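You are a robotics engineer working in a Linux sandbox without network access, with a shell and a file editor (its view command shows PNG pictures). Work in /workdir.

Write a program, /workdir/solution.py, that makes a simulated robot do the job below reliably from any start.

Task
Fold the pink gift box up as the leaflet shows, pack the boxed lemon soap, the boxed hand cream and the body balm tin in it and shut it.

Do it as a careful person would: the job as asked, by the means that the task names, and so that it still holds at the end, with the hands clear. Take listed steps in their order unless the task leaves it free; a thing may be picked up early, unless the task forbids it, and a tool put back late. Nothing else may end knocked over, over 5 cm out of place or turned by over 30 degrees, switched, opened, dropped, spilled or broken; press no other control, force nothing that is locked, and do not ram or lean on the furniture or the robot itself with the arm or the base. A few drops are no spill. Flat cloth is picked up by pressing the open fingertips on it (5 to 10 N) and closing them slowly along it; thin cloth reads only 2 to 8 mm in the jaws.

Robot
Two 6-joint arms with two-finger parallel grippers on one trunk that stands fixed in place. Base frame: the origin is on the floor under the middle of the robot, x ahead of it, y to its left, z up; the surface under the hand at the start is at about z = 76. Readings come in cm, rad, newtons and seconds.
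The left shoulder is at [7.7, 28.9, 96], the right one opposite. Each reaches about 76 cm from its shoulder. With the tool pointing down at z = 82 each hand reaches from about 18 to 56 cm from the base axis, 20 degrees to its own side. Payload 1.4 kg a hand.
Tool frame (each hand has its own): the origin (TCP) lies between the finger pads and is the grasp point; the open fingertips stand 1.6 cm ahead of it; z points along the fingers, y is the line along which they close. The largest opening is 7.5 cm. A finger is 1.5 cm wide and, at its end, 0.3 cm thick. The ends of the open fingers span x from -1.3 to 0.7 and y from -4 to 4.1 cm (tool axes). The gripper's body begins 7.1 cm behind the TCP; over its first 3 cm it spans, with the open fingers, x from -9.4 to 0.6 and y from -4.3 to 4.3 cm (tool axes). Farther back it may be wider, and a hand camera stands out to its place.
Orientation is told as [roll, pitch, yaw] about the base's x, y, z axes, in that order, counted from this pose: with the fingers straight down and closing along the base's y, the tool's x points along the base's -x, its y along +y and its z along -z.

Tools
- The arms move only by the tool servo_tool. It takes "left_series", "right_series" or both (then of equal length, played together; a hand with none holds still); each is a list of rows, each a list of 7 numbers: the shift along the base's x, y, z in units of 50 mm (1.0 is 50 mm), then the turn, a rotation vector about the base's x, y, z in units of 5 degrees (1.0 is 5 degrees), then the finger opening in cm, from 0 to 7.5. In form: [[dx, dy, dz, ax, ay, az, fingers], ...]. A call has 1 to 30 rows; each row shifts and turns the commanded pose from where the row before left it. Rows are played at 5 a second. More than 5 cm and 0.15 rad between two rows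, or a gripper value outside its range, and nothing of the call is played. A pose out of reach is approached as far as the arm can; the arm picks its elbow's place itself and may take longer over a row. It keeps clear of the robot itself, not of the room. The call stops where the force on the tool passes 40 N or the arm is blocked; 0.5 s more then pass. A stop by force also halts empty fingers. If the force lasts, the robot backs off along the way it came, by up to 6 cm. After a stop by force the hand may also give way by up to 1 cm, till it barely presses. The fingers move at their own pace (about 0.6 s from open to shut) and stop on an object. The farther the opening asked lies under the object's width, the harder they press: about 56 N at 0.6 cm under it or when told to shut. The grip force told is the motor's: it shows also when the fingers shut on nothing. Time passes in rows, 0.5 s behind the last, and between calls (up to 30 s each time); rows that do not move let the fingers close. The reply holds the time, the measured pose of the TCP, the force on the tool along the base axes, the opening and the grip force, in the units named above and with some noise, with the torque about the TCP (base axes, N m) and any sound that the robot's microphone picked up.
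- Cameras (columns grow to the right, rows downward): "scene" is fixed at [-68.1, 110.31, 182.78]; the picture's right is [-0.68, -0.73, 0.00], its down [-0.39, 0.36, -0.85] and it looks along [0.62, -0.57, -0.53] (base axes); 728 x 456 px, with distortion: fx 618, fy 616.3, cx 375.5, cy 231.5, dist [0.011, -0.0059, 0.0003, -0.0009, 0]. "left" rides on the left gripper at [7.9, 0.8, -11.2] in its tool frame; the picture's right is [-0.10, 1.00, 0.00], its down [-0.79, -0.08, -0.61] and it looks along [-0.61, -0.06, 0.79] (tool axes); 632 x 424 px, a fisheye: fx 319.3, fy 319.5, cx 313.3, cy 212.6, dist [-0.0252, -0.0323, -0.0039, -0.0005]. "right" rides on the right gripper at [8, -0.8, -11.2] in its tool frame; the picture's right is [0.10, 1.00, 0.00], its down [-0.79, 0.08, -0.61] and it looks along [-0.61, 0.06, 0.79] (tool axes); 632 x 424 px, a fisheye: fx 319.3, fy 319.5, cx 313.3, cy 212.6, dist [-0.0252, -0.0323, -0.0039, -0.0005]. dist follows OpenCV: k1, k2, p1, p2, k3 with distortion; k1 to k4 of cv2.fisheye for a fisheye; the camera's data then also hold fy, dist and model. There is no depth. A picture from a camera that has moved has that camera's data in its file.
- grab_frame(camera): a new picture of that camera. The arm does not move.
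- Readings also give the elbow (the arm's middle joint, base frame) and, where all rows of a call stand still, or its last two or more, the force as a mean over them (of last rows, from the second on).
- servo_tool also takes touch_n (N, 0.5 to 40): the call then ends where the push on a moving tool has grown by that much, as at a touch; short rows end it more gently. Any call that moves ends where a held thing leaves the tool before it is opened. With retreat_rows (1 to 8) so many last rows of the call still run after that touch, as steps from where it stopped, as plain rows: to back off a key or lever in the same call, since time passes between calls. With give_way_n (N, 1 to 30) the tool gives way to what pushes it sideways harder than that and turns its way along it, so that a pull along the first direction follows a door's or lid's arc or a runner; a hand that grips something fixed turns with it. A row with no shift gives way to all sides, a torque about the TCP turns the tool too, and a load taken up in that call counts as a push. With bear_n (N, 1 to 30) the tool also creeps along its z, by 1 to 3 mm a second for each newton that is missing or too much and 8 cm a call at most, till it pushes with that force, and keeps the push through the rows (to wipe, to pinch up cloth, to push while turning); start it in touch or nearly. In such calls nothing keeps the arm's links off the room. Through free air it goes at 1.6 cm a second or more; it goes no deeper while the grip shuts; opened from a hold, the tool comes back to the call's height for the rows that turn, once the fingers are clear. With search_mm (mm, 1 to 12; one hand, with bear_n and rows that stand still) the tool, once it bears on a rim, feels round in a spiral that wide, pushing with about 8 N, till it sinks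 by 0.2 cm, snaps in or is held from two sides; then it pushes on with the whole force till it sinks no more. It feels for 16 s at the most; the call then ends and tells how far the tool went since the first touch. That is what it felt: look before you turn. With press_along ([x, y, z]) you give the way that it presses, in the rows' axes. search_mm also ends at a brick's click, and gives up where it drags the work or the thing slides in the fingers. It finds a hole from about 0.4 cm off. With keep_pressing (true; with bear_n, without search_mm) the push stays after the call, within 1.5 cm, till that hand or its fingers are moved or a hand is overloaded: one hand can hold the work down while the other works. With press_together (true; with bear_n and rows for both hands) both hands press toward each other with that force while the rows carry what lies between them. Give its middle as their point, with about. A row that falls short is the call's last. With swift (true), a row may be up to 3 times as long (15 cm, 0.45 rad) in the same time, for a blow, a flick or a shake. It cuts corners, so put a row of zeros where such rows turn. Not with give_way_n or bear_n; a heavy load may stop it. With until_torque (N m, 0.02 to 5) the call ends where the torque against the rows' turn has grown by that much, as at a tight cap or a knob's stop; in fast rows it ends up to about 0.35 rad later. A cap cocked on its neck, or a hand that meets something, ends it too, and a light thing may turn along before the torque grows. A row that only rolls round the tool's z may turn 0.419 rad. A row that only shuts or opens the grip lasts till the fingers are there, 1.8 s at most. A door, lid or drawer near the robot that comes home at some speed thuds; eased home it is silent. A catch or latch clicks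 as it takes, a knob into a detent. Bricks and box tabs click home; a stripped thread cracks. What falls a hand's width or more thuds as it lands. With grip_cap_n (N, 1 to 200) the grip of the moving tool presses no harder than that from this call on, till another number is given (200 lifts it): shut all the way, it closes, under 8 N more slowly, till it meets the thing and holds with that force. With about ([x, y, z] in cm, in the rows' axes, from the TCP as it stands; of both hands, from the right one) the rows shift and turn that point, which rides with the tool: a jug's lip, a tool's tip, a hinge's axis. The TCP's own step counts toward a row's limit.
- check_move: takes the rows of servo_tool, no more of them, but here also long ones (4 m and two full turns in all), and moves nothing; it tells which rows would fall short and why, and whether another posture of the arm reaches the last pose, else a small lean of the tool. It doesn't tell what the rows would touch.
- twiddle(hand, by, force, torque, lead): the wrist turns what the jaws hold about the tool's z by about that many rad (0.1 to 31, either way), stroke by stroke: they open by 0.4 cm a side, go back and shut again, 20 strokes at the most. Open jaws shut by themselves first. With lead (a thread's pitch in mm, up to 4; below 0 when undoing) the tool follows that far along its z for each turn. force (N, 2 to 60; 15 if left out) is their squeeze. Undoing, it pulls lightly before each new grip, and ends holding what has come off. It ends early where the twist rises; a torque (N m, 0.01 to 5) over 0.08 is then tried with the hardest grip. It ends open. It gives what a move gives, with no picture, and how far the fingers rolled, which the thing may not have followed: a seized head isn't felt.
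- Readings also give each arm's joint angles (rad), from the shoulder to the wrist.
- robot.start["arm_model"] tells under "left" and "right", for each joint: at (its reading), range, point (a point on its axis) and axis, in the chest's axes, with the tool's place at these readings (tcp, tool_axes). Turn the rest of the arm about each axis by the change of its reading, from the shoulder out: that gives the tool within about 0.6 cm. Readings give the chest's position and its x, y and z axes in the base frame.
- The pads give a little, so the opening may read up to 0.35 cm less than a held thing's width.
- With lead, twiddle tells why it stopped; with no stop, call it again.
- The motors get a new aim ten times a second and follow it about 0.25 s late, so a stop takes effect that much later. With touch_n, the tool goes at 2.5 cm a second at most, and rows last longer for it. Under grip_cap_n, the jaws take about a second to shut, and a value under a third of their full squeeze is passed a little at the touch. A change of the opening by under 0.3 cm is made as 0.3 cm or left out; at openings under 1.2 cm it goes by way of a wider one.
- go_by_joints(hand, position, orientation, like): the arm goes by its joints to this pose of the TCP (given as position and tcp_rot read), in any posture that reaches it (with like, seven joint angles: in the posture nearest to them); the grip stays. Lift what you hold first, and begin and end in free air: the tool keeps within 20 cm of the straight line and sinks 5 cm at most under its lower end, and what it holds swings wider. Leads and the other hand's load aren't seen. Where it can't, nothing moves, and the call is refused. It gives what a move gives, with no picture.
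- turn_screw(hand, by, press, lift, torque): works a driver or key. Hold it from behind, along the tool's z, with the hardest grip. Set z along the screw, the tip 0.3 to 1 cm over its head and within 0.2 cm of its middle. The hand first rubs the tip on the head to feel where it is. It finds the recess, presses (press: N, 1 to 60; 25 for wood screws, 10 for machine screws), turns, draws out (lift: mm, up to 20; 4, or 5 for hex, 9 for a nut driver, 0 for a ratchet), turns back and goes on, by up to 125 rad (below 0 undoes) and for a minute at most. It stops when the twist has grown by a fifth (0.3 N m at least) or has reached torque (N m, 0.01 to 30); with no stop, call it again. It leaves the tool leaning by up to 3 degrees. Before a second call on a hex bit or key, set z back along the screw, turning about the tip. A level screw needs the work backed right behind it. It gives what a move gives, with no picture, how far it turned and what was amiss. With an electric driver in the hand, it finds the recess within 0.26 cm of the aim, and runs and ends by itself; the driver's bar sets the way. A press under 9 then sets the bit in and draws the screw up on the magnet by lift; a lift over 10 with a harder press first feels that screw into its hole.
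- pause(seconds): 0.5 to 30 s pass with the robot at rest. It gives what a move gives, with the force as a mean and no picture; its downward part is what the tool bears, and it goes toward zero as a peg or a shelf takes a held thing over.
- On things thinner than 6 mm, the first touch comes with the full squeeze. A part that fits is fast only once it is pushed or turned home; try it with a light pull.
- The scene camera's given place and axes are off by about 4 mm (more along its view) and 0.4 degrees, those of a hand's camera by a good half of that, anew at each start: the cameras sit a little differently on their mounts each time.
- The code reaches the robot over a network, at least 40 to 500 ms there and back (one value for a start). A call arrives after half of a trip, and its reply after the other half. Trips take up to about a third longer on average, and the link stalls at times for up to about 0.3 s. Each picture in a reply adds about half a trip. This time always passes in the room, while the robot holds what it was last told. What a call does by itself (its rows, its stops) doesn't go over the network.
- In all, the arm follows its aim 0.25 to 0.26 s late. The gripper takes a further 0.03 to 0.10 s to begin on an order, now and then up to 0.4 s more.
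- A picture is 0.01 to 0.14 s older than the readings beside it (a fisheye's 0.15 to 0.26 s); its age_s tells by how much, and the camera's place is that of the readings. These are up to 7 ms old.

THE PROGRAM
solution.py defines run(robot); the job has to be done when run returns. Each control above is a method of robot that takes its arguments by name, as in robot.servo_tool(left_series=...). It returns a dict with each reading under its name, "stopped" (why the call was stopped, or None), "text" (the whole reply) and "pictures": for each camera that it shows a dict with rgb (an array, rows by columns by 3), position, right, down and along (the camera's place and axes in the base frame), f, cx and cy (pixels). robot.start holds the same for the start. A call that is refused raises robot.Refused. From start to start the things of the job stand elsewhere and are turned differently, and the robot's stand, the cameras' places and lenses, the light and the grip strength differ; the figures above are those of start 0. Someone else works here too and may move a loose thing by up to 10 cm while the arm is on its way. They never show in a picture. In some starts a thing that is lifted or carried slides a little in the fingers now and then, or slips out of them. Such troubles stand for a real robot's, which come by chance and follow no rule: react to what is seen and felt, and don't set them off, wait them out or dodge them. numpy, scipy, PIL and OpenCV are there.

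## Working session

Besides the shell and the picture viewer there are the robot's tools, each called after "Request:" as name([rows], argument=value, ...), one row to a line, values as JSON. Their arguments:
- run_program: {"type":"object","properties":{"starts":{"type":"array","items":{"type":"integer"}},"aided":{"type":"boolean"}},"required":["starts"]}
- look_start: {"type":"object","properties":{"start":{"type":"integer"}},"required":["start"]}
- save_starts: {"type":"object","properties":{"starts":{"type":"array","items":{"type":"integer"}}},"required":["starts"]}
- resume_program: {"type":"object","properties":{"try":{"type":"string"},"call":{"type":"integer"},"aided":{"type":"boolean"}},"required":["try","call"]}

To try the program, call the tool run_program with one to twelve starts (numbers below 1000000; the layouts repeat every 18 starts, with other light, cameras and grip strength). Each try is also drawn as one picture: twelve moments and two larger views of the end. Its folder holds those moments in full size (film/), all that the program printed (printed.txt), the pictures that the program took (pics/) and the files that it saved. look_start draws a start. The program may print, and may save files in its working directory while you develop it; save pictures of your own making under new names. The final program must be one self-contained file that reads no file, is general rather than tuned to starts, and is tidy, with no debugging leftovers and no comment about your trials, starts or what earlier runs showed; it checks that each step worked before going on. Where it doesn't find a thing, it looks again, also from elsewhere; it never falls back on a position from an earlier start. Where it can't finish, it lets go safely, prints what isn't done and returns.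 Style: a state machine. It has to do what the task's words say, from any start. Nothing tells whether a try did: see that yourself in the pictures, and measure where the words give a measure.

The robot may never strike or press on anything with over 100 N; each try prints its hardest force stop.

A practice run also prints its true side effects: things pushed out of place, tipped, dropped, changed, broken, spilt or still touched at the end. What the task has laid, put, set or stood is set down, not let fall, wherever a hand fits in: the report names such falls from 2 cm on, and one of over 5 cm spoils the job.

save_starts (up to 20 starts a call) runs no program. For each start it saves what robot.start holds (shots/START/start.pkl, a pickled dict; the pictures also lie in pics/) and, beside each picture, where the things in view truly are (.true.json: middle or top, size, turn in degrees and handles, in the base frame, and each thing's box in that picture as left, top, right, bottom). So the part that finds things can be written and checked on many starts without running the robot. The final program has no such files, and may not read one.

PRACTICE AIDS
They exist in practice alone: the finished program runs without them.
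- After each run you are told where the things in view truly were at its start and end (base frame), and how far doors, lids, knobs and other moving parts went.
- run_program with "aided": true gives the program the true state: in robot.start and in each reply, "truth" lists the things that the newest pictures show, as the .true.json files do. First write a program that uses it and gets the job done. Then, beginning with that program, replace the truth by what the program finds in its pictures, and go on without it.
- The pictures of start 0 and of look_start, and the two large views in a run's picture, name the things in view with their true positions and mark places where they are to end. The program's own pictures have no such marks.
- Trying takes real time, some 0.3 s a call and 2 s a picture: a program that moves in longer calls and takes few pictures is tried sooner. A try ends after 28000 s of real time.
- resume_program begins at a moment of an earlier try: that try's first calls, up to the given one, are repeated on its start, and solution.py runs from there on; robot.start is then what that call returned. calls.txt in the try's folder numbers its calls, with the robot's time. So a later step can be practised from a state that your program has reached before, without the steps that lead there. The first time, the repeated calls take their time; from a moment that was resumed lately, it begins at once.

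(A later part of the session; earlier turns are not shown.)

```bash
cd /workdir; cat src/g_pack.py; cat src/h_job.py
```

```text
# ---------------------------------------------------------------- packing

GRASP_HEIGHT, CARRY_HEIGHT = .7, 8.
SPOTS = {CREAM: ((5, 0, 90),), TIN: tuple((-2.8, 3.5, a) for a in range(0, 180, 30)), SOAP: ((-2.5, -3.8, 0), (-3.3, -3.2, 90))}
OTHER_SPOTS = tuple(itertools.product(np.arange(-4.5, 5, 1.5), np.arange(-5, 5, 1.5), (0, 90)))
TABLE_SPOTS = tuple(itertools.product((14, 16, 18), range(-24, 25, 4), range(0, 180, 30)))
FREE_FLOOR = np.array([(-7.6, -8), (7.6, 6.9)])


class Grasp(NamedTuple):
    """How an arm is to take a good (base frame) and where it is to set it down (the box's axes)."""
    arm: Arm
    tip: np.ndarray
    R: np.ndarray
    spot: Goal


def grasp_axes(azimuth, across, along):
    """A hand that closes across some direction, tipped across and along that direction (degrees)."""
    return rz(rad(azimuth)) @ rx(rad(across)) @ ry(rad(along)) @ DOWN


def on_free_floor(box, good, pose):
    """Whether a good lies in the box where neither the wings nor the flap will meet it."""
    points = box.local(good.outline(pose))
    return (points[:, :2] > FREE_FLOOR[0]).all() and (points[:, :2] < FREE_FLOOR[1]).all() and points[:, 2].max() < 4.4


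def at_own_spot(box, good, pose):
    return any(norm(box.local(pose[:3])[:2] - (u, v)) < 2 and (good.round or abs(np.sin(pose[3] - box.state[2] - rad(angle))) < .3)
               for u, v, angle in SPOTS[good])


def distance_from_arms(pose):
    return min(norm(pose[:2] - SHOULDER[h]) for h in HANDS)


def things_around(bot, good):
    card = bot.box.surface(rims=True)
    return np.vstack([balls(card[card[:, 2] > TABLE + .6], .14), TRUNK,
                      *(b for name, b in bot.things.items() if name not in (good.name, 'strip'))])


def find_spot(bot, arm, good, along, things, spots):
    """The roomiest of these spots at which a hand that is tipped so far can set the good down, or None."""
    box, others = bot.box, np.vstack([b for name, b in bot.things.items() if name != good.name] + [TRUNK])
    card, found = box.surface(), []
    for u, v, angle in spots:
        pose = np.r_[box.world(vec(u, v, .3)), box.state[2] + rad(angle)]
        body, at = good.balls(pose)[:, :3], vec(u, v, .3 + GRASP_HEIGHT)
        handy = norm(pose[:2] - SHOULDER[arm.name]) < 48 and cdist(body, card).min() > 3.5
        if (handy or on_free_floor(box, good, pose)) and cdist(body, others[:, :3]).min() > 2.9:
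            for R in (grasp_axes(angle + flip, 0, along) for flip in (0, 180)):
                postures, margins = zip(*(arm.solve(at + rise * UP, R) for rise in (0, 3, 7)))
                if min(margins) > .13:
                    gap = min(arm.gap(q, good.size[1] + 1, things) for q in postures)
                    found.append((min(gap, 1.3) + .1 * min(*margins, .5), Goal(at, R)))
    room, spot = max(found, key=lambda entry: entry[0], default=(0, None))
    return spot if room > .45 else None


def plan_grasp(bot, good, pose, like=None):
    """The most upright way (like an earlier one) to take a good and put it in the box or, from far off, nearer by; or None."""
    arms, least_margin, least_gap = ([like.arm], .05, 0) if like else (bot.arms, .08, .3)
    things, tip, opening = things_around(bot, good), pose[:3] + GRASP_HEIGHT * UP, min(OPEN, good.size[1] + 2)
    azimuths = range(0, 360, 15) if good.round else (deg(pose[3]), deg(pose[3]) + 180)
    most = 0 if good.round else deg(np.arctan(1.6 / good.size[1]))
    choices = ([(SPOTS[good], 0)] + [(OTHER_SPOTS, 50)] * int(not on_free_floor(bot.box, good, pose))
               + [(TABLE_SPOTS, 7)] * int(distance_from_arms(pose) > 51))
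    ways = [way for way in itertools.product(range(-24, 25, 3), range(-40, 41, 5), choices) if abs(way[0]) <= most]
    spot_for = functools.lru_cache(None)(lambda arm, along, spots: find_spot(bot, arm, good, along, things, spots))
    for across, along, (spots, _) in sorted(ways, key=lambda way: abs(way[0]) + .3 * abs(way[1]) + way[2][1]):
        found = []
        for arm, azimuth in itertools.product(arms, azimuths):
            R = grasp_axes(azimuth, across, along)
            postures, margins = zip(*(arm.reach(tip + rise * UP, R) for rise in (0, 5)))
            if (min(margins) > least_margin and (not like or norm(rotvec(R @ like.R.T)) < .45)
                    and (hand_corners(opening)[8:] @ R.T + tip)[:, 2].min() > TABLE + 1.5
                    and min(arm.gap(q, opening, things) for q in postures) > least_gap and spot_for(arm, along, spots)):
                found.append((min(margins), Grasp(arm, tip, R, spot_for(arm, along, spots))))
        if found:
            return max(found, key=lambda entry: entry[0])[1]
    return None


def in_box_axes(box, tip, R):
    return Goal(box.local(tip), box.axes.T @ R)


def raised(goal, height):
    return goal._replace(at=goal.at + height * UP)


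def pack_good(bot, good, grasp):
    """Take a good from where the hand hovers over it, and set it down in the box."""
    arm, width, spot = grasp.arm, good.size[1], grasp.spot
    goal = in_box_axes(bot.box, grasp.tip, grasp.R)

    def check_hold():
        if abs(arm.width - width) > .8:
            raise Setback(f'the {good.name} is not in the fingers')

    del bot.things[good.name]
    arm.follow(raised(goal, 2.5), speed=2, repeats=1)
    arm.follow(goal, speed=1.5, tolerance=.3, repeats=2)
    arm.grip(SHUT, 25, rows=6)
    check_hold()
    arm.load, arm.grasp = good.outline(vec(0, 0, -GRASP_HEIGHT, np.arctan2(grasp.R[1, 0], grasp.R[0, 0]))) @ grasp.R, goal
    arm.move(raised(goal, 2.5), speed=1)
    check_hold()
    places = [vec(*goal.at[:2] - 3 * unit(way[:2]), CARRY_HEIGHT) for way in (goal.at, U + V, V, U - V)]
    arm.move(Goal(max(places, key=lambda at: min(.3, arm.gap(arm.solve(at, goal.R)[0], width, bot.fixtures()))), goal.R), speed=2)
    check_hold()
    arm.fly(vec(*spot.at[:2], CARRY_HEIGHT), spot.R, floor=CARRY_HEIGHT - 1)
    check_hold()
    before = bot.box.place
    arm.glance()
    if norm(bot.box.place - before) > 1:
        arm.fly(vec(*spot.at[:2], CARRY_HEIGHT), spot.R, floor=CARRY_HEIGHT - 1)
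    arm.follow(raised(spot, 6), raised(spot, 3), speed=2, repeats=1)
    arm.follow(spot, speed=1, repeats=1)
    check_hold()
    arm.load = arm.load[:0]
    arm.grip(width + 1, rows=3)
    arm.move(raised(spot, 7), speed=2.5)


def stroke(bot, good, start, end, force=0.):
    """Take the shut fingertips of the hand that has room for it from one place to another (base frame), pressing down."""
    things = things_around(bot, good)
    for lean, yaw, arm in itertools.product(range(10, 56, 5), (90, -90, 0), bot.arms[::1 if start[1] > 0 else -1]):
        away = start[:2] - SHOULDER[arm.name]
        R = rz(np.arctan2(away[1], away[0])) @ hand(yaw, lean)
        postures, margins = zip(*(arm.reach(p, R) for p in (start + 4 * UP, start, end)))
        if min(margins) > .08 and min(arm.gap(q, SHUT, things) for q in postures) > 0:
            start, end = (in_box_axes(bot.box, p, R) for p in (start, end))
            goals = [Goal(at, start.R, -force * UP) for at in np.linspace(start.at, end.at, 4)]
            bot.other(arm).park()
            arm.fly(*raised(start, 4)[:2], opening=SHUT)
            arm.follow(raised(start, 2.5), start, repeats=2)
            if force:
                arm.move(*goals, speed=.5)
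            else:
                arm.follow(*goals[1:], repeats=1)
            arm.move(Goal(end.at + .2 * (start.at - end.at) + UP, end.R), raised(end, 7))
            return arm
    raise Setback(f'no hand gets at the {good.name}')


def draw_nearer(bot, good, pose):
    """Hook a fingertip behind one end of a good and draw that end toward the robot."""
    toward = unit(np.r_[SHOULDER[LEFT if pose[1] > 0 else RIGHT] - pose[:2], 0])
    along = polar(U, V, deg(pose[3]))
    along *= np.sign(along @ toward) * (not good.round)
    behind = unit(-toward + (toward @ along) * along)
    start = pose[:3] + along * (good.size[0] / 2 - 1.2) + behind * (good.size[1] / 2 + 1.5) + UP
    return stroke(bot, good, start, start - behind * (1.5 + .5 * good.size[0]))


def slide_free(bot, good, pose):
    """Press on a good that leans, stands on edge or lies close to something, and draw it to where it can lie free."""
    axes, things, body = attitude(pose), things_around(bot, good), good.balls(pose)[:, :3]
    middle = pose[:3] + good.size[2] / 2 * UP
    downhill = unit(axes[:, 0 if good is CREAM else 2] * (U + V))
    travels = (5 * downhill, -5 * downhill) if is_tipped(pose) else 2.5 * CIRCLE
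    travel = max(travels, key=lambda way: (cdist(body + way, things[:, :3]) - things[:, 3]).min())
    top = middle + (np.array(good.size) / 2 / (np.abs(axes[2]) + 1e-6)).min() * UP
    return stroke(bot, good, top, vec(*(top + travel)[:2], TABLE + good.size[2] + .3 if is_tipped(pose) else top[2]), 5)


# ---------------------------------------------------------------- the job

class State(enum.Enum):
    SURVEY = 'the box and the things around it are found'
    SIDES = 'the sides are up'
    EARS = 'the ears are turned in'
    FRONT_WALL = 'the front wall is rolled over the ears and locked'
    BACK_WALL = 'the back wall is up'
    WINGS = 'the wings of the lid are turned in'
    FLAP = 'the flap of the lid is turned in'
    PACK = 'the goods are packed'
    LID = 'the lid is shut'
    RECOVER = 'the hands have let go'
    DONE = 'the hands are clear'


class GiveUp(Exception):
    """A step has been tried too often."""


SIDE_STATIONS = {FAR: (32.5, -7, 0), NEAR: (38.5, -8, 0)}
EAR_STATION, FRONT_STATION, LID_STATION = (33.5, -10.4, 0), (32.5, -10.4, 0), (33, -7, 0)
WING_STATION, WING_TILT, FLAP_STATION, SHUT_STATION = (34, -2, -36), 16, (33, -2, -3), (33, -8, 0)
SURVEY_POSES = ((35, 6, 93, 0, 25, 0), (33, 6, 87, -80, 0, -10), (31, 4, 84, 20, -5, -25))
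LEAFLET_POSES = (((27, 24, 98), 35, 15), ((24, 16, 100), 45, 30), ((24, 30, 100), 15, 30))
GOODS_POSES = ((40, 8, 92, 30), (42, 22, 92, 25), (34, 14, 100, 20), (28, 8, 95, 0))
STUDY_ANGLES = ((-60, 20, 0), (0, 25, 0), (60, 20, 0), (0, 0, 0), (-60, 40, 0), (60, 40, 0), (0, 45, 0))
# How the creases may stand when a step has been broken off.
HALF_DONE = {
    State.SIDES: [{side_name(su): a} for su in (FAR, NEAR) for a in (5, 25, 50, 85)],
    State.EARS: [{ear_name(su, sv): a} for su in (FAR, NEAR) for sv in (FRONT, BACK) for a in (0, 45, 88)],
    State.FRONT_WALL: [dict(zip(FRONT_PANELS, a)) for a in ((0, 3, 6), (18, 5, 15), (28, 12, 45), (50, 12, 72), (60, 40, 70), (90, 78, 102))],
    State.BACK_WALL: [{'back wall': a, 'lid': 0} for a in (2, 20, 40)],
    State.WINGS: [{wing_name(su): a} for su in (FAR, NEAR) for a in (0, 45, 90)],
    State.FLAP: [{'flap': a} for a in (0, 30, 55)],
    State.LID: [dict(zip(LID_PANELS, a)) for a in ((40, 0, 55), (50, 25, 60), (52, 54, 70), (85, 70, 70), (90, 90, 90))]}


def pose_distance(a, b):
    return norm((a - b) * (1, 1, 25))


class Job:
    """The state machine. Each state does one piece of work, looks at the result and names the next state."""

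    def __init__(self, robot):
        self.bot, self.tries, self.goods = Bot(robot), collections.Counter(), {}
        self.state, self.interrupted, self.packed, self.moves = State.SURVEY, None, set(), 0

    def run(self):
        work = {State.SURVEY: self.survey, State.SIDES: self.raise_sides, State.EARS: self.turn_ears,
                State.FRONT_WALL: self.fold_front, State.BACK_WALL: self.raise_back, State.WINGS: self.turn_wings,
                State.FLAP: self.turn_flap, State.PACK: self.pack, State.LID: self.shut, State.RECOVER: self.recover}
        try:
            while self.state is not State.DONE:
                try:
                    self.state = work[self.state]()
                except (Setback, self.bot.robot.Refused) as trouble:
                    print(f'Setback: {trouble}.')
                    self.count('recovering', most=25)
                    self.interrupted = self.interrupted if self.state is State.RECOVER else self.state
                    self.state = State.RECOVER
        except GiveUp as reason:
            steps = list(State)[:-2]
            first = steps.index(self.interrupted if self.state is State.RECOVER else self.state)
            print(f'Stopped: {reason}. Not done: ' + '; '.join(step.value for step in steps[first:]) + '.')
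        self.let_go()

    @property
    def box(self):
        return self.bot.box

    def count(self, *what, most):
        self.tries[what] += 1
        if self.tries[what] > most:
            raise GiveUp(' '.join(map(str, what)) + f' was tried {most} times')

    # ------------------------------------------------------------ looking around

    def look_from(self, arm, tip, R, opening, guesses=()):
        """A view from a pose in the base frame, or None if the arm has no room there."""
        if not arm.flies_to_look(tip, R, opening):
            return None
        view = self.bot.view(arm.name)
        view.fit = self.bot.look(view, *guesses)
        return view

    def survey(self):
        bot = self.bot
        self.count('finding the box', most=3)
        pictures = bot.robot.start['pictures'] if self.tries['finding the box',] == 1 else {}
        views = [bot.view(camera, pictures.get(camera)) for camera in (SCENE, *HANDS)]
        bot.belief.reset(POSE, bot.seek(views, vec(35, 0, 0), (16, 24, rad(48))), (3, 3, .1))
        for view in views[1:]:
            bot.look(view)
        self.find_leaflet(views)
        for arm in bot.arms:
            s, y = SIDE[arm.name], np.clip(self.box.place[1] - 4, -8, 2)
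            bot.other(arm).park()
            own = [self.look_from(arm, (x, y + s * side, z), hand(s * yaw, lean_u, s * lean_v), OPEN)
                   for x, side, z, yaw, lean_u, lean_v in SURVEY_POSES]
            own = [view for view in own if view]
            if not any(view.fit.sound for view in own):
                raise Setback(f'the {arm.name} camera does not find the box')
            bot.belief.measure(PART[arm.name][SEAT], *fit_seat([view.picture for view in own], arm.seat))
            views += own
        for good in GOODS:
            self.find_good(good, views)
        self.mark_strip()
        return State.SIDES

    def find_leaflet(self, views):
        for tip, yaw, lean in LEAFLET_POSES:
            view = self.look_from(self.bot.left, tip, rz(rad(yaw)) @ hand(0, lean), SHUT)
            views = views + [view] * bool(view)
            leaflet = find_leaflet(views)
            if leaflet is not None:
                self.bot.things['leaflet'] = leaflet
                return

    def note_good(self, good, pose):
        if pose is not None:
            self.goods[good], self.bot.things[good.name] = pose, good.balls(pose)
        return pose is not None

    def find_good(self, good, views):
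        """Find a good in these views or, failing that, in new ones from here and there."""
        bot, around = self.bot, self.goods.get(good, vec(55, -3))
        for view in views:
            view.place(bot.belief.state)
        if self.note_good(good, find_good(good, views, around, 32, TABLE + .8)):
< truncated lines 304-318 >
...dle, length = places.mean(0) + TABLE * UP, np.arange(-19, 19.1, 2)
            self.bot.things['strip'] = balls(grid((-3, 0, 3), length, [.5]) @ axes + middle, .6)
            behind = np.vstack([grid([6.5], length, np.arange(1, 9, 2)), grid([9], length, np.arange(9, 17, 2))])
            self.bot.things['behind'] = balls(behind @ axes + middle, .8)

    def look_at_box(self, guesses):
        """Look the box over from several sides until two views agree with what is believed, then look at what is in doubt."""
        bot, agreed = self.bot, 0
        for pose, arm in itertools.product(OVERVIEWS, bot.arms):
            if agreed < 2:
                bot.other(arm).park()
                view = self.look_from(arm, *arm.overview(*pose), SHUT, guesses)
                agreed += bool(view and view.fit.sound)
        if not agreed:
            views = [bot.view(camera) for camera in (SCENE, *HANDS)]
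            bot.belief.reset(POSE, bot.seek(views, vec(35, -5, 0), (18, 26, rad(60))), (3, 3, .1))
            raise Setback('the box is not seen')
        for arm in bot.arms:
            if bot.doubted:
                bot.other(arm).park()
                bot.doubted = None if arm.looks_at(bot.doubted, guesses) else bot.doubted
        bot.doubted = None

    # ------------------------------------------------------------ placing the box

    def clearance(self, pose, tilt=0., nudge=0.):
        """The gap between the box at some pose and the things around it, if the strip with the goods gave way by a nudge."""
        card = Box(np.r_[pose, rad(tilt), self.box.state[4:]]).surface(rims=True)
        things = np.vstack([TRUNK, *(b + vec(nudge * (name not in ('leaflet', 'behind')), 0, 0, 0) for name, b in self.bot.things.items())])
        things = things[norm(things[:, :2] - pose[:2], axis=1) < 38]
        return (cdist(card, things[:, :3]) - things[:, 3]).min()

    def station(self, wanted, routines, leeway=2.5, tilt=0.):
        """A pose near the wanted one with room for some routines, or at least for the first; None if the box may stay."""
        here, standing = self.box.state[POSE], self.standing_sides()
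        wanted, enough = vec(*wanted[:2], rad(wanted[2]) if standing else here[2]), .2 - .3 * self.moves

        def roomy(pose, slack, count=None):
            return self.bot.can(lambda bot: [routine(bot) for routine in routines[:count]], pose, slack)

        if self.moves > 4 or pose_distance(here, wanted) < leeway + self.moves and roomy(here, enough):
            return None
        offsets = grid(np.arange(-6, 6.1), np.arange(-10, 10.1, 2), rad([0, -5, 5, -10, 10]) if standing else [0])
        poses = wanted + sorted(offsets, key=lambda offset: pose_distance(offset, 0))
        for count, slack, nudge in ((None, .9, 0), (None, .4, 0), (1, .9, 0), (1, .4, 0), (1, .4, 1.5), (1, .4, 2.5), (1, 0, 3.2)):
            nudge *= bool(standing)
            if count and roomy(here, min(slack - .1, enough), count):
                return None
            on_the_way = min(slack, self.clearance(here, tilt, nudge) - .3)
            for pose in itertools.islice((pose for pose in poses if self.clearance(pose, tilt, nudge) > slack), 100):
                if roomy(pose, slack, count) and all(self.clearance(p, tilt, nudge) > on_the_way for p in np.linspace(here, pose, 5)[1:-1]):
                    off = pose_distance(here, pose)
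                    return None if off < .7 or off < leeway + self.moves and roomy(here, enough, count) else pose
        if roomy(here, -.5, 1):
            return None
        raise GiveUp('there is no place at which the arms have room')

    def standing_sides(self):
        return [su for su in (NEAR, FAR) if self.box[side_name(su)] > 70]

    def moved_for(self, wanted, routines, leeway=2.5):
        """Move the box if some routines need that, and tell whether it did."""
        pose, bot = self.station(wanted, routines, leeway), self.bot
        self.moves = 0 if pose is None else self.moves + 1
        if pose is None:
            return False
        self.count('moving the box', most=30)
        if bot.left.hold == 'side':
            release_side(bot.left)
        here, standing = self.box.state[POSE], self.standing_sides()
        if standing:
            holds = [(side_arm(bot, su).name, su) for su in standing] + [(side_arm(bot, -su).name, su) for su in standing]
            move, ways = carry_box, [(*hold, here + part * (pose - here)) for part in (1, .5, .25) for hold in holds]
        else:
            travel = np.r_[(pose - here)[:2], 0] / .7
            travel *= min(1, 12 / norm(travel))
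            middle = np.clip(-.3 * travel @ self.box.axes[:, 0], -4, 4)
            hands = HANDS if self.box.world(-5 * V)[1] + .2 * travel[1] > 0 else HANDS[::-1]
            move, ways = drag_blank, list(itertools.product(hands, np.linspace(middle, 7, 4), [travel]))
        possible = (way for slack in (.6, 0, -.8) for way in ways if bot.can(lambda b: move(b, *way), here, slack))
        move(bot, *next(possible, ways[0]))
        return True

    # ------------------------------------------------------------ folding

    def raise_sides(self):
        todo = [su for su in (FAR, NEAR) if self.box[side_name(su)] < 81]
        if not todo:
            return State.EARS
        su = todo[0]
        name = side_name(su)
        bends, lifts = self.tries['loosening the', name], self.tries['lifting the', name]
        loose = bends > lifts and self.box[name] > (7 if bends > lifts + 1 else 11)
        steps = [('loosening the', loosen_far_side if su == FAR else loosen_near_side),
                 ('lifting the', functools.partial(lift_side, su=su)),
                 ('creasing the', functools.partial(crease_side, su=su, extra=3 * self.tries['creasing the', name]))]
        steps = steps[2 if self.box[name] > 30 else int(loose):]
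        if not self.moved_for(SIDE_STATIONS[su], [step for _, step in steps], 4 if len(steps) == 3 else 20):
            self.count(steps[0][0], name, most=6)
            steps[0][1](self.bot)
        return State.SIDES

    def ears_to_turn(self, ends):
        return [(su, sv) for sv in ends for su in (NEAR, FAR)
                if not 83 < self.box[ear_name(su, sv)] < 98 and self.tries['turning the', ear_name(su, sv)] < 3]

    def turn_ear(self, bot, su, sv):
        angle = bot.box[ear_name(su, sv)]
        turn_ear(bot, su, sv, 151 if angle < 60 else 60 if angle > 98 else 160)

    def turn_ears(self):
        todo = self.ears_to_turn((FRONT, BACK))
        if not todo:
            return State.FRONT_WALL
        if not self.moved_for(EAR_STATION, [functools.partial(self.turn_ear, su=su, sv=sv) for su, sv in todo], 3):
            self.count('turning the', ear_name(*todo[0]), most=3)
            self.turn_ear(self.bot, *todo[0])
        return State.EARS

    def fold_front(self):
        wall, bend = self.box['front wall'], inner_bend(self.box)
        if wall > 82 and bend > 160:
            if self.tries['level_wall_top',]:
                return State.BACK_WALL
            steps = (level_wall_top,)
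        elif wall > 15 and bend > 30:
            steps = (roll_front,)
        else:
            steps = (loosen_front, prefold_front, roll_front)[int(on_inner_wall(wall, bend, INNER_WALL, 0)[2] > 1.3):]
        if not self.moved_for(FRONT_STATION, steps, 2.5 if len(steps) == 3 else 20):
            self.count(steps[0].__name__, most=5)
            steps[0](self.bot)
        return State.FRONT_WALL

    def raise_back(self):
        if self.box['back wall'] > 28:
            return State.WINGS
        ears = self.ears_to_turn([BACK])
        if ears:
            self.count('turning the', ear_name(*ears[0]), most=3)
            self.turn_ear(self.bot, *ears[0])
        elif not self.moved_for(LID_STATION, [raise_lid]):
            self.count('raising the back wall', most=4)
            raise_lid(self.bot)
        return State.BACK_WALL

    def turn_wings(self):
        todo = [su for su in (NEAR, FAR) if self.box[wing_name(su)] < 84]
        if not todo:
            return State.FLAP
        pose = self.station(WING_STATION, [lambda bot: (hold_tray(bot, bot.box.state[POSE], WING_TILT), fold_wing(bot, todo[0]))],
                            6, WING_TILT)
        if pose is not None or self.box['base'] < 5:
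            self.bot.right.park()
            hold_tray(self.bot, self.box.state[POSE] if pose is None else pose, WING_TILT)
        self.count('turning the', wing_name(todo[0]), most=4)
        fold_wing(self.bot, todo[0])
        return State.WINGS

    def turn_flap(self):
        if self.box['flap'] > 42:
            self.bot.right.park()
            if self.bot.left.hold:
                release_side(self.bot.left)
            return State.PACK
        pose = self.station(FLAP_STATION, [lambda bot: (hold_tray(bot), fold_flap(bot))], 3)
        if pose is not None or self.box['base'] > 5 or self.bot.left.hold != 'side':
            self.bot.right.park()
            hold_tray(self.bot, self.box.state[POSE] if pose is None else pose)
        self.count('turning the flap', most=4)
        fold_flap(self.bot)
        return State.FLAP

    # ------------------------------------------------------------ packing and shutting

    def pack(self):
        bot, todo = self.bot, [good for good in GOODS if good not in self.packed]
        if not todo:
            return State.LID
        good = todo[0]
        self.count('packing the', good.name, most=12)
        if not (good.name in bot.things or self.study_good(good) or self.find_good(good, [bot.view(camera) for camera in HANDS])):
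            raise Setback(f'the {good.name} is not seen')
        pose = self.goods[good]
        inside = not is_tipped(pose) and on_free_floor(self.box, good, pose)
        settled = inside and (at_own_spot(self.box, good, pose) or len(todo) == 1 or self.tries['packing the', good.name] > 6)
        grasp = None if settled or is_tipped(pose) else plan_grasp(bot, good, pose)
        if grasp:
            self.fetch(good, grasp)
        elif inside:
            self.packed.add(good)
        elif distance_from_arms(pose) > 48 and not is_tipped(pose):
            self.see_good(draw_nearer(bot, good, pose), good, pose, 10, TABLE + .7)
        else:
            slide_free(bot, good, pose)
            del bot.things[good.name]
        return State.PACK

    def fetch(self, good, grasp):
        """Hover over a good and, if it is still there, take it to its spot."""
        bot, arm, before = self.bot, grasp.arm, self.goods[good]
        bot.other(arm).park()
        arm.fly(*raised(in_box_axes(self.box, grasp.tip, grasp.R), 5)[:2], opening=min(OPEN, good.size[1] + 3))
        if not self.see_good(arm, good, before, 14, before[2]) or norm((self.goods[good] - before)[:2]) > 1.5:
            bot.things.pop(good.name, None)
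            return
        grasp = plan_grasp(bot, good, self.goods[good], grasp)
        if grasp:
            try:
                pack_good(bot, good, grasp)
            finally:
                self.goods[good] = self.box.world(arm.where())
            self.see_good(arm, good, self.goods[good], 8, TABLE + .3)

    def see_good(self, arm, good, around, radius, height):
        """Look for a good from where an arm is; if it is not seen there, forget where it was."""
        view = self.bot.view(arm.name)
        self.bot.look(view)
        self.bot.things.pop(good.name, None)
        return self.note_good(good, find_good(good, [view], around, radius, height))

    def study_good(self, good):
        """Look from three sides at where a good was lost, since it may have fallen and may lie anyhow."""
        if good not in self.goods:
            return False
        place, views = vec(*self.goods[good][:2], TABLE + 2), []
        for arm in self.bot.arms[::1 if place[1] > 0 else -1]:
            for angles in STUDY_ANGLES:
                if len(views) < 3:
                    self.bot.other(arm).park()
                    view = self.look_from(arm, place - hand(*angles) @ vec(4, 0, 12), hand(*angles), SHUT)
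                    views += [view] * bool(view)
        for view in views:
            view.place(self.bot.belief.state)
        return self.note_good(good, find_good(good, views, place, 13))

    def shut(self):
        if lid_is_down(self.box):
            self.count('checking the lid', most=6)
            return State.DONE if lid_stays_shut(self.bot) else State.LID
        for good in GOODS:
            self.bot.things.pop(good.name, None)
        if not self.moved_for(SHUT_STATION, [shut_lid], 7):
            self.count('shutting the lid', most=3)
            shut_lid(self.bot)
        return State.LID

    # ------------------------------------------------------------ letting go

    def let_go(self):
        """Set down what the hands hold, open them, and take them away from the box."""
        for arm in self.bot.arms[::-1]:
            for step in (self.put_back, self.set_down, self.open_fingers, self.draw_back, Arm.park):
                try:
                    step(arm)
                except (Setback, self.bot.robot.Refused) as trouble:
                    print(f'While letting go: {trouble}.')

    def put_back(self, arm):
        """Take a good that is still in the fingers back over the place from which it came."""
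        if len(arm.load) and arm.width > 2 and norm((arm.where() - arm.grasp.at)[:2]) > 2:
            arm.rise(CARRY_HEIGHT)
            arm.fly(vec(*arm.grasp.at[:2], CARRY_HEIGHT), arm.grasp.R, floor=CARRY_HEIGHT - 1)

    def set_down(self, arm):
        at, R = arm.pose()
        if arm.hold == 'side' and at[2] > arm.grasp.at[2] + .8:
            self.bot.belief.expect('base', 0, .2)
            arm.move(arm.grasp)
        elif len(arm.load) and arm.width > 2:
            arm.move(Goal(vec(*at[:2], arm.grasp.at[2]), R), speed=1)
        elif arm.give.any():
            arm.move(Goal(at, R))

    def open_fingers(self, arm):
        arm.load = arm.load[:0]
        if arm.width > .1 and arm.where()[2] < 25 or arm.cap < FULL_GRIP:
            arm.grip(min(OPEN, arm.width + 2))

    def draw_back(self, arm):
        """Draw the fingers back along themselves, or else straight up, until they are above the box and clear of it."""
        arm.hold = None
        for _ in range(4):
            at, R = arm.pose()
            if at[2] > 8 and arm.room(arm.links(), arm.opening, self.bot.obstacles(arm)) > 1.5:
                return
            back, fixtures = at - 3 * R[:, 2] + UP, self.bot.fixtures()
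            free = arm.gap(arm.solve(back, R)[0], arm.opening, fixtures) > 1
            arm.move(Goal(back if free else at + 3 * UP, R))

    def recover(self):
        self.let_go()
        if self.interrupted is not State.SURVEY:
            self.bot.belief.loosen(2, 6, 6)
            self.look_at_box(HALF_DONE.get(self.interrupted, ()))
        return self.interrupted


def run(robot):
    Job(robot).run()
```

```bash
cd /workdir; cat src/c_world.py; sed -n 125,150p src/h_job.py; cat dev/build.sh dev/mockall.sh dev/shim.py; cat dev/mock_extra.py
```

```text
# ---------------------------------------------------------------- the leaflet and the goods

DRAWINGS = ((-14.8, 5.5, 3.2), (-2.3, 5.2, 3.6), (12.8, 4.6, 3.4), (-14.8, 14.5, 2), (-4.7, 14.3, 2), (6, 14, 2.2),
            (15.8, 14, 2.3), (-14.8, 23.2, 1.8), (-5, 23.2, 1.8), (5.3, 23.2, 1.8), (15.3, 23.6, 2))


def on_easel(spots):
    """Points of the leaflet (across, up its slope) from the middle of its easel."""
    return np.c_[.48 * spots[:, 1] - 9.65, -spots[:, 0], .88 * spots[:, 1]]


def find_leaflet(views):
    """Balls that cover the leaflet and the foot of its easel, found by its pink drawings; None if it is not seen."""
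    spots = grid(np.arange(-20, 20.1, 1), np.arange(1, 28, 1.14))
    outside = np.min([norm(spots - (a, b), axis=1) - r for a, b, r in DRAWINGS], axis=0)
    weights = (outside < 0) / (outside < 0).sum() - (outside > 2) / (outside > 2).sum()
    pose, score = search(views, on_easel(spots), weights, vec(44, 50, 0), (18, 22, rad(30)))
    if score < .4:
        return None
    points = np.vstack([on_easel(grid(np.linspace(-21, 21, 22), np.linspace(0, 30, 16))),
                        grid(np.linspace(-9.6, 9.6, 11), [-21], [0])])
    return balls(points @ rz(pose[2]).T + vec(*pose[:2], TABLE), .8)


class Good(NamedTuple):
    """A thing to pack: its size, the hues and least saturation of its coloured part, and where that part begins."""
    name: str
    size: tuple
    hues: tuple
    saturation: float
    coloured_from: float = 0.

    @property
    def round(self):
        return self.size[0] == self.size[1]

    def placed(self, points, pose):
        """Its points for a pose: x, y and z of its foot as if it lay flat, its turn, and then any pitch and roll."""
        half = self.size[2] / 2 * UP
        return (points - half) @ attitude(pose).T + half + pose[:3]

    def outline(self, pose, lowest=0.):
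        """Points along its upper and lower rim."""
        rim = CIRCLE if self.round else grid((-1, 0, 1), (-1, 0, 1), [0])
        return self.placed(np.vstack([rim * self.size / 2 + z * UP for z in (lowest, self.size[2])]), pose)

    def balls(self, pose):
        across = (np.linspace(-s / 2 + 1, s / 2 - 1, int(s / 1.2)) for s in self.size[:2])
        points = grid(*across, [self.size[2] - 1])
        return balls(self.placed(points[norm(points[:, :2], axis=1) < (1.8 if self.round else 9)], pose), 1.1)


def attitude(pose):
    return rz(pose[3]) @ ry(pose[4]) @ rx(pose[5]) if is_tipped(pose) else rz(pose[3])


def is_tipped(pose):
    return len(pose) > 4


CREAM = Good('hand cream', (11.5, 3, 2.6), (85, 170), .17)
SOAP = Good('lemon soap', (7.5, 4.8, 2.6), (37, 62), .45)
TIN = Good('body balm tin', (5.2, 5.2, 2.4), (195, 235), .28, 1.4)
GOODS = (CREAM, TIN, SOAP)
CIRCLE = np.array([polar(U, V, a) for a in range(0, 360, 10)])
COMPASS = CIRCLE[:, :2]


class Patch(NamedTuple):
    """A patch of colour in a view: how far it reaches in each direction in which its end is seen."""
    view: View
    middle: np.ndarray
    directions: np.ndarray
    reach: np.ndarray


def patches(view, good):
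    """The patches of a good's colour, each without and with the paler pixels that a glare may have made."""
    hue, saturation, value = np.moveaxis(cv2.cvtColor(cv2.GaussianBlur(view.rgb, (0, 0), .7), cv2.COLOR_RGB2HSV), 2, 0)
    hued = (hue > good.hues[0]) & (hue < good.hues[1]) & (value > 22)
    plain, pale = hued & (saturation > good.saturation), hued & (value > 120) & (saturation > good.saturation / 5)
    found = []
    for mask in (plain, plain | pale):
        mask = cv2.morphologyEx(mask.astype(np.uint8), cv2.MORPH_OPEN, np.ones((2, 2), np.uint8), anchor=(0, 0))
        labels = cv2.connectedComponents(cv2.morphologyEx(mask, cv2.MORPH_CLOSE, np.ones((7, 7), np.uint8)))[1]
        for label in np.flatnonzero(np.bincount(labels[plain & (labels > 0)]) >= 45):
            pixels = np.argwhere(labels == label)[:, ::-1]
            along = pixels @ COMPASS.T
            seen = read(view.clear, pixels[along.argmax(0)] + 2 * COMPASS, 0) > 0
            found.append(Patch(view, pixels.mean(0), COMPASS[seen], along.max(0)[seen] + .5))
    return [patch for patch in found if len(patch.reach) >= 16]


def misfits(pose, good, seen):
    """How far (cm) a good at some pose reaches beyond these patches, in each of their directions."""
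    points = good.outline(pose, good.coloured_from)
    return np.concatenate([((p.view.project(points) @ p.directions.T).max(0) - p.reach)
                           * norm(pose[:3] - p.view.position) / p.view.picture['f'] for p in seen])


def best_fit(good, seen, starts, height, pull):
    """The pose that fills the patches best, with its foot within some heights, and its misfit."""
    limits = np.array([np.full(len(starts[0]), -np.inf), np.full(len(starts[0]), np.inf)])
    limits[:, 2] = height
    fits = [least_squares(lambda pose: np.r_[misfits(pose, good, seen), pull * (pose[2] - start[2])], start,
                          bounds=limits, loss='soft_l1', f_scale=.3, max_nfev=20) for start in starts]
    pose = min(fits, key=lambda fit: fit.cost).x
    return pose, np.sqrt(np.mean(misfits(pose, good, seen) ** 2))


def fit_good(good, seen, start, height):
    """Fit a good that lies flat, with its foot at about some height."""
    starts = [vec(*start[:2], height, a) for a in rad([0] if good.round else [0, 60, 120])]
    return best_fit(good, seen, starts, (height - .8, height + .5), 2)


def fit_fallen(good, seen, start):
    """Fit a good that may lie anyhow; if it is about level, the pose is that of a flat one."""
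    angles = rad(grid((0, 60, 120), (-35, 0, 35), (0, 70)))
    pose, misfit = best_fit(good, seen, [vec(*start[:2], TABLE + 1.5, *a) for a in angles], (TABLE - .4, TABLE + 6), 0)
    axes = attitude(pose)
    slope = abs(axes[2, 0]) if good is CREAM else norm(axes[2, :2])
    return (np.r_[pose[:3], np.arctan2(axes[1, 0], axes[0, 0])] if slope < .28 else pose), misfit


def find_good(good, views, around, radius, height=None):
    """The pose of a good near some place, or None; unless the height at which it lies is known, that takes two views."""
    def spot(patch):
        return patch.view.floor_point(patch.middle, (height or TABLE + 1) + .8 * good.size[2])

    def fit(seen, start):
        return fit_good(good, seen, start, height) if height else fit_fallen(good, seen, start)

    seen = [patch for view in views for patch in patches(view, good) if norm(spot(patch)[:2] - around[:2]) < radius]
    fits = [(*fit([patch], spot(patch)), patch) for patch in seen]
    fits = [(pose, misfit, patch) for pose, misfit, patch in fits if misfit < .35]
    if not fits:
        return None
    best = min(fits, key=lambda fit: fit[1] + .01 * norm(fit[0][:2] - around[:2]) + .005 * norm(fit[0][:3] - fit[2].view.position))[0]
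    same = {patch.view: patch for pose, _, patch in sorted(fits, key=lambda fit: -fit[1])
            if norm(pose[:2] - best[:2]) < (3 if height else 5) and patch.view.locate}
    if len(same) > 1:
        return fit(list(same.values()), best)[0]
    return best if height else None
            self.goods[good], self.bot.things[good.name] = pose, good.balls(pose)
        return pose is not None

    def find_good(self, good, views):
        """Find a good in these views or, failing that, in new ones from here and there."""
        bot, around = self.bot, self.goods.get(good, vec(55, -3))
        for view in views:
            view.place(bot.belief.state)
        if self.note_good(good, find_good(good, views, around, 32, TABLE + .8)):
            return True
        for (x, y, z, lean), arm in itertools.product(GOODS_POSES, bot.arms[::-1]):
            bot.other(arm).park()
            view = self.look_from(arm, (x, SIDE[arm.name] * y - 4, z), hand(0, lean), SHUT)
            if view and self.note_good(good, find_good(good, [view], around, 45, TABLE + .8)):
                return True
        return False

    def mark_strip(self):
        """The goods lie in a row on a wooden strip, with tall things behind it."""
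        places = np.array([pose[:3] * (U + V) for pose in self.goods.values()])
        if len(places) > 1:
            along = np.linalg.svd(places - places.mean(0))[2][0]
            axes = np.array([np.cross(along, UP) * np.sign(along[1]), along, UP])
            middle, length = places.mean(0) + TABLE * UP, np.arange(-19, 19.1, 2)
            self.bot.things['strip'] = balls(grid((-3, 0, 3), length, [.5]) @ axes + middle, .6)
            behind = np.vstack([grid([6.5], length, np.arange(1, 9, 2)), grid([9], length, np.arange(9, 17, 2))])
#!/bin/bash
# build.sh [STOP=STATE] [RUN_startN:CALL ...] [files.py ...] : solution = src + shim + files
cd /workdir/dev; B=""; S=""; F=""
for a in "$@"; do case $a in STOP=*) S="STOP = '${a#STOP=}'";; *:*) B="$B b'$(base64 -w0 ../runs/${a%:*}/m${a#*:}.pkl)',";; *) F="$F $a";; esac; done
cat ../src/*.py shim.py $F > ../solution.py; echo "$S" >> ../solution.py; [ -n "$B" ] && echo "BLOB = [$B]" >> ../solution.py; python3 -m py_compile ../solution.py && echo built
#!/bin/bash
cd /workdir/dev; echo ${@:-$(seq 0 17)} | tr ' ' '\n' | xargs -P 2 -n 1 python3 mock2.py


# ================================================================ DEV SHIM
import pickle, base64, sys, time
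np.set_printoptions(precision=2, suppress=True, linewidth=200)
NM = lambda n: {'lid flap': 'flap'}.get(n, n).replace('right', 'near').replace('left', 'far').replace('lid wing', 'wing')
AB = lambda n: ''.join({'near': 'N', 'far': 'F'}.get(w, w[0]) for w in n.split())
class Tap:
    def __init__(s, r, n=0, T=None):
        s._r = r; s.n = n; s.start = r.start; s.T = T or {}; s.Refused = r.Refused; s.log = []; s.t = 0; s.note(r.start); s.fresh = set()
    def note(s, r):
        s.t = r.get('time', s.t); s.fresh = set()
        for t in r.get('truth') or []:
            k = NM(t['name'][14:]) if t['name'].startswith('pink') else t['name']; s.T[k] = t; s.fresh.add(k)
        f = [norm(r.get(h + '_contact_force', [0])) for h in HANDS]
        if max(f) > 32: print('  FORCE', s.n, np.round(f))
        if r.get('stopped'): print('  TEXT', s.n, r['stopped'][:75], [r[h + '_grip_width'] for h in HANDS], np.round(f))
        for l in r.get('text', '').split('\n'):
            if l.startswith('stopped'): continue
            if any(k in l for k in ('heard', 'out of reach', 'leant', 'stopped in', 'left the', 'slip')) and s.n: print('  TEXT', s.n, l[:150])
    def __getattr__(s, k):
        def call(**kw):
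            s.n += 1; r = getattr(s._r, k)(**kw)
            if k != 'check_move': s.note(r)
            return r
        return call
def true_pose(tap):
    t = tap.T.get('')
    if t is None: return None
    p = np.r_[t['centre'][:2], wrap(rad(t['yaw'] - 180))]
    p[:2] -= (rz(p[2]) @ tilted(t['tilt'], ZERO))[:2]
    return p
def angles(tap):
    return ' '.join(f"{AB(n)}{tap.T[n]['now']:.0f}" + '?' * (n not in tap.fresh) for n in BLANK.names[1:] if n in tap.T and abs(tap.T[n]['now']) >= 1)
def errors(bot):
    tap = bot.robot; p = true_pose(tap)
    if p is None: return str((bot.belief.state[:3] * [1, 1, 57.3]).round(1)) + ' ' + ' '.join(f'{AB(n)}{bot.box[n]:.0f}' for n in BLANK.names[1:] if abs(bot.box[n]) > 2)
    return 'e' + str(((bot.belief.state[:3] - p) * [1, 1, 57.3]).round(1)) + '?' * ('' not in tap.fresh) + ' ' + ' '.join(f"{AB(n)}{bot.box[n]:.0f}/{tap.T[n]['now']:.0f}" for n in BLANK.names[1:] if n in tap.fresh and abs(bot.box[n] - tap.T[n]['now']) > 3)
def tell(arm, tag, pad=ZERO):
    bot = arm.bot; at, R = arm.pose(pad); p = true_pose(bot.robot)
    print(' ', tag, arm.name[0], at.round(1), 'F', (bot.box.axes.T @ arm.force).round().astype(int), 'g%.1f' % arm.width, angles(bot.robot), '' if p is None else (p * [1, 1, 57.3]).round(1))
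def plain(o):
    if isinstance(o, Belief): return ('B', o.__dict__)
    return o
class Pick(pickle.Pickler):
    def persistent_id(s, o): return ('S', o.name) if isinstance(o, State) else ('G', GOODS.index(o)) if isinstance(o, Good) else ('P', tuple(o)) if isinstance(o, Goal) else None
class Unpick(pickle.Unpickler):
    def persistent_load(s, p): return State[p[1]] if p[0] == 'S' else Goal(*p[1]) if p[0] == 'P' else GOODS[p[1]]
import io
def dumps(o): b = io.BytesIO(); Pick(b).dump(o); return b.getvalue()
def loads(b): return Unpick(io.BytesIO(b)).load()
def dump(job):
    bot = job.bot; skip = ('robot', 'bot', 'belief', 'left', 'right', 'arms', 'states')
    f = lambda o: {k: v for k, v in o.__dict__.items() if k not in skip}
    return dumps(dict(job=f(job), bot=f(bot), belief=f(bot.belief), arms=[f(a) for a in bot.arms], n=bot.robot.n, T=bot.robot.T, t=bot.robot.t))
def undump(data, robot):
    d = loads(data); job = Job.__new__(Job); bot = job.bot = Bot.__new__(Bot); bot.belief = Belief()
    bot.left, bot.right = bot.arms = Arm.__new__(Arm), Arm.__new__(Arm); bot.robot = robot and Tap(robot, d['n'], d['T'])
    for o, v in zip((job, bot, bot.belief, *bot.arms), (d['job'], d['bot'], d['belief'], *d['arms'])): o.__dict__.update(v)
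    for a in bot.arms: a.bot = bot
    job.__dict__.setdefault('moves', 0); [a.__dict__.setdefault('grasp', TRAY_GRASP) for a in bot.arms]
    return job
JOB = [None]
def mark(name):
    tap = JOB[0].bot.robot; open(f'm{tap.n}.pkl', 'wb').write(dump(JOB[0])); p = true_pose(tap)
    print(f'## {name} @{tap.n} t{tap.t:.0f}', angles(tap), '' if p is None else (p * [1, 1, 57.3]).round(1), [a.width for a in JOB[0].bot.arms] * (name == 'RECOVER'))
_look, _view = Bot.look, Bot.view
def view(self, camera, picture=None):
    v = _view(self, camera, picture); v.call = 0 if picture else self.robot.n; return v
def look(self, view, *guesses, **kw):
    before = dump(JOB[0]); fit = _look(self, view, *guesses, **kw)
    self.robot.log.append(dict(call=view.call, camera=view.camera, state=before, guesses=guesses, fresh=self.robot.fresh, pic={k: v for k, v in view.picture.items() if k != 'rgb'}))
    print(f'  look@{view.call} {view.camera[0]} {fit.found[0]:.0f}/{fit.expected[0]:.0f} s{fit.surprise:.0f}' + ' BAD' * (not fit.sound), errors(self)); return fit
Bot.look, Bot.view = look, view
_shows = Fit.shows
def shows(self, name):
    i = BLANK.names.index(name); T = JOB[0].bot.robot.T; r = _shows(self, name)
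    print(f"  ? {AB(name)} {self.found[i]:.0f}/{self.expected[i]:.0f} sd{self.belief.spread(name):.1f} {self.belief.box[name]:.0f}/{T[name]['now'] if name in T else np.nan:.0f}" + ' UNSEEN' * (not r)); return r
Fit.shows = shows
BLOB = None
MOCK = False
STOP = None
class Halt(BaseException): pass
def traced(f):
    @functools.wraps(f)
    def g(first, *a, **k):
        bot = getattr(first, 'bot', first)
        if isinstance(bot, Rehearsal): return f(first, *a, **k)
        print(f'> {f.__name__}', *[x.name if hasattr(x, 'name') else np.round(x * [1, 1, 57.3] if f.__name__ in ('carry_box', 'hold_tray') else x, 1) if isinstance(x, np.ndarray) else x for x in a if not isinstance(x, Grasp)], f'@{bot.robot.n} t{bot.robot.t:.0f}')
        r = f(first, *a, **k); p = true_pose(bot.robot); print('  =', angles(bot.robot), '' if p is None else (p * [1, 1, 57.3]).round(1)); return r
    return g
for _n in 'drag_blank carry_box loosen_far_side loosen_near_side lift_side crease_side turn_ear loosen_front prefold_front roll_front click_front level_wall_top hold_tray raise_lid fold_wing fold_flap shut_lid lid_stays_shut pack_good draw_nearer slide_free'.split():
    if _n in globals(): globals()[_n] = traced(globals()[_n])
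def staged(name):
    f = getattr(Job, name)
    def g(self):
        if self.state.name == STOP: mark(STOP); raise Halt
        if getattr(self, 'marked', None) != self.state: self.marked = self.state; mark(self.state.name)
        else: open(f'm{self.bot.robot.n}.pkl', 'wb').write(dump(self))
        return f(self)
    setattr(Job, name, g)
for _n in 'survey raise_sides turn_ears fold_front raise_back turn_wings turn_flap pack shut recover'.split(): staged(_n)
_note = Job.note_good
def note_good(self, good, pose):
    t = [v for k, v in self.bot.robot.T.items() if good.name in k]
    print('  good', good.name, None if pose is None else np.r_[pose[:3], deg(pose[3:])].round(1), *([t[0]['centre'], t[0]['yaw'], t[0]['tilt']] if t else [])); return _note(self, good, pose)
Job.note_good = note_good
_leaf = find_leaflet
def find_leaflet(views):
    r = _leaf(views); print('  leaflet', None if r is None else (r[-11, :2].round(1), r[0, :2].round(1))); return r
def run(robot):
    if BLOB:
        key = lambda d: abs(loads(d).get('t', 0) - robot.start.get('time', 0))
        job = undump(min(map(base64.b64decode, BLOB), key=key), robot)
    else: job = Job(Tap(robot))
    JOB[0] = job; t0 = time.time(); so = sys.stdout
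    if not MOCK: sys.stdout = open('log.txt', 'w', buffering=1)
    try: (globals().get('main') or Job.run)(job)
    except Halt: pass
    except Exception:
        if MOCK: raise
        import traceback; traceback.print_exc(file=sys.stdout); print(traceback.format_exc()[-300:], file=so)
    finally:
        pickle.dump(job.bot.robot.log, open('looks.pkl', 'wb')); open('end.pkl', 'wb').write(dump(job)); print('END', job.state.name, 'calls', job.bot.robot.n, 'sim %.0f real %.0f' % (job.bot.robot.t, time.time() - t0), angles(job.bot.robot)); sys.stdout = so
TR={}
def truth_of(n):
    T={}
    for g in glob.glob(f'/workdir/shots/{n}/pics/*.true.json'):
        for t in json.load(open(g))['things']: T[t['name']]=t
    return T
_init=M.__init__
def init(s,n):
    _init(s,n); T=truth_of(n); s.no=n
    for g in GOODS: t=[v for k,v in T.items() if g.name in k][0]; TR[g]=vec(*t['centre'][:2],77,rad(t['yaw']))
M.__init__=init
G['find_good']=lambda good,*a,**k: TR[good].copy()
LEAF=json.load(open('/workdir/dev/leaflets.json')) if os.path.exists('/workdir/dev/leaflets.json') else {}
def leaf(views):
    p=LEAF.get(str(G['JOB'][0].bot.robot._r.no),(45.3,37.7,5)); pts=np.vstack([on_easel(grid(np.linspace(-21,21,22),np.linspace(0,30,16))),grid(np.linspace(-9.6,9.6,11),[-21],[0])])
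    return balls(pts@rz(rad(p[2])).T+vec(*p[:2],TABLE),.8)
G['find_leaflet']=leaf
_pg=G['pack_good']
def pg(bot,good,grasp):
    print('  grasp',grasp.arm.name,'along,across',deg(np.arcsin(grasp.R[2,:2])).round(),grasp.spot.at); bot.robot._r.w=good.size[1]; _pg(bot,good,grasp); bot.robot._r.w=.2
    R=bot.box.axes@grasp.spot.R; TR[good]=np.r_[bot.box.world(grasp.spot.at-.7*UP),np.arctan2(R[1,0],R[0,0])]
G['pack_good']=pg
_dn=G['draw_nearer']
def dn(bot,good,pose):
    arm=_dn(bot,good,pose); toward=unit(vec(6,30*SIDE[arm.name],0)-pose[:3]*(U+V)); al=polar(U,V,deg(pose[3])); al*=np.sign(al@toward)
    TR[good]=pose+np.r_[2*toward,rad(35)*np.sign(np.cross(al,toward)[2])]; return arm
G['draw_nearer']=dn
Fit.shows = lambda s, n: True
_vi = View.__init__
def vi(s, camera, picture, *a):
    _vi(s, camera, picture, *a)
    if picture.get('mock'): s.pink[:] = 1
View.__init__ = vi
```

```bash
cd /workdir/dev; export OMP_NUM_THREADS=1; ./build.sh; time ./mockall.sh 2>&1 | tail -60
```

```text
built
0 ok END DONE calls 534 sim 965 real 16
2 ok END DONE calls 476 sim 888 real 12
1 ok END DONE calls 498 sim 904 real 50
3 ok END DONE calls 476 sim 866 real 24
4 ok END DONE calls 459 sim 846 real 13
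5 ok END DONE calls 465 sim 858 real 13
6 ok END DONE calls 461 sim 852 real 13
7 ok END DONE calls 469 sim 875 real 14
8 ok END DONE calls 460 sim 849 real 12
10 ok END DONE calls 483 sim 888 real 12
11 ok END DONE calls 470 sim 860 real 14
9 ok END DONE calls 502 sim 915 real 40
13 ok END DONE calls 465 sim 846 real 12
12 ok END DONE calls 478 sim 891 real 20
14 ok END DONE calls 471 sim 865 real 12
15 ok END DONE calls 467 sim 861 real 11
17 ok END DONE calls 480 sim 876 real 13
16 ok END DONE calls 498 sim 915 real 26
real	2m55.263s
user	5m33.589s
sys	0m2.033s
```

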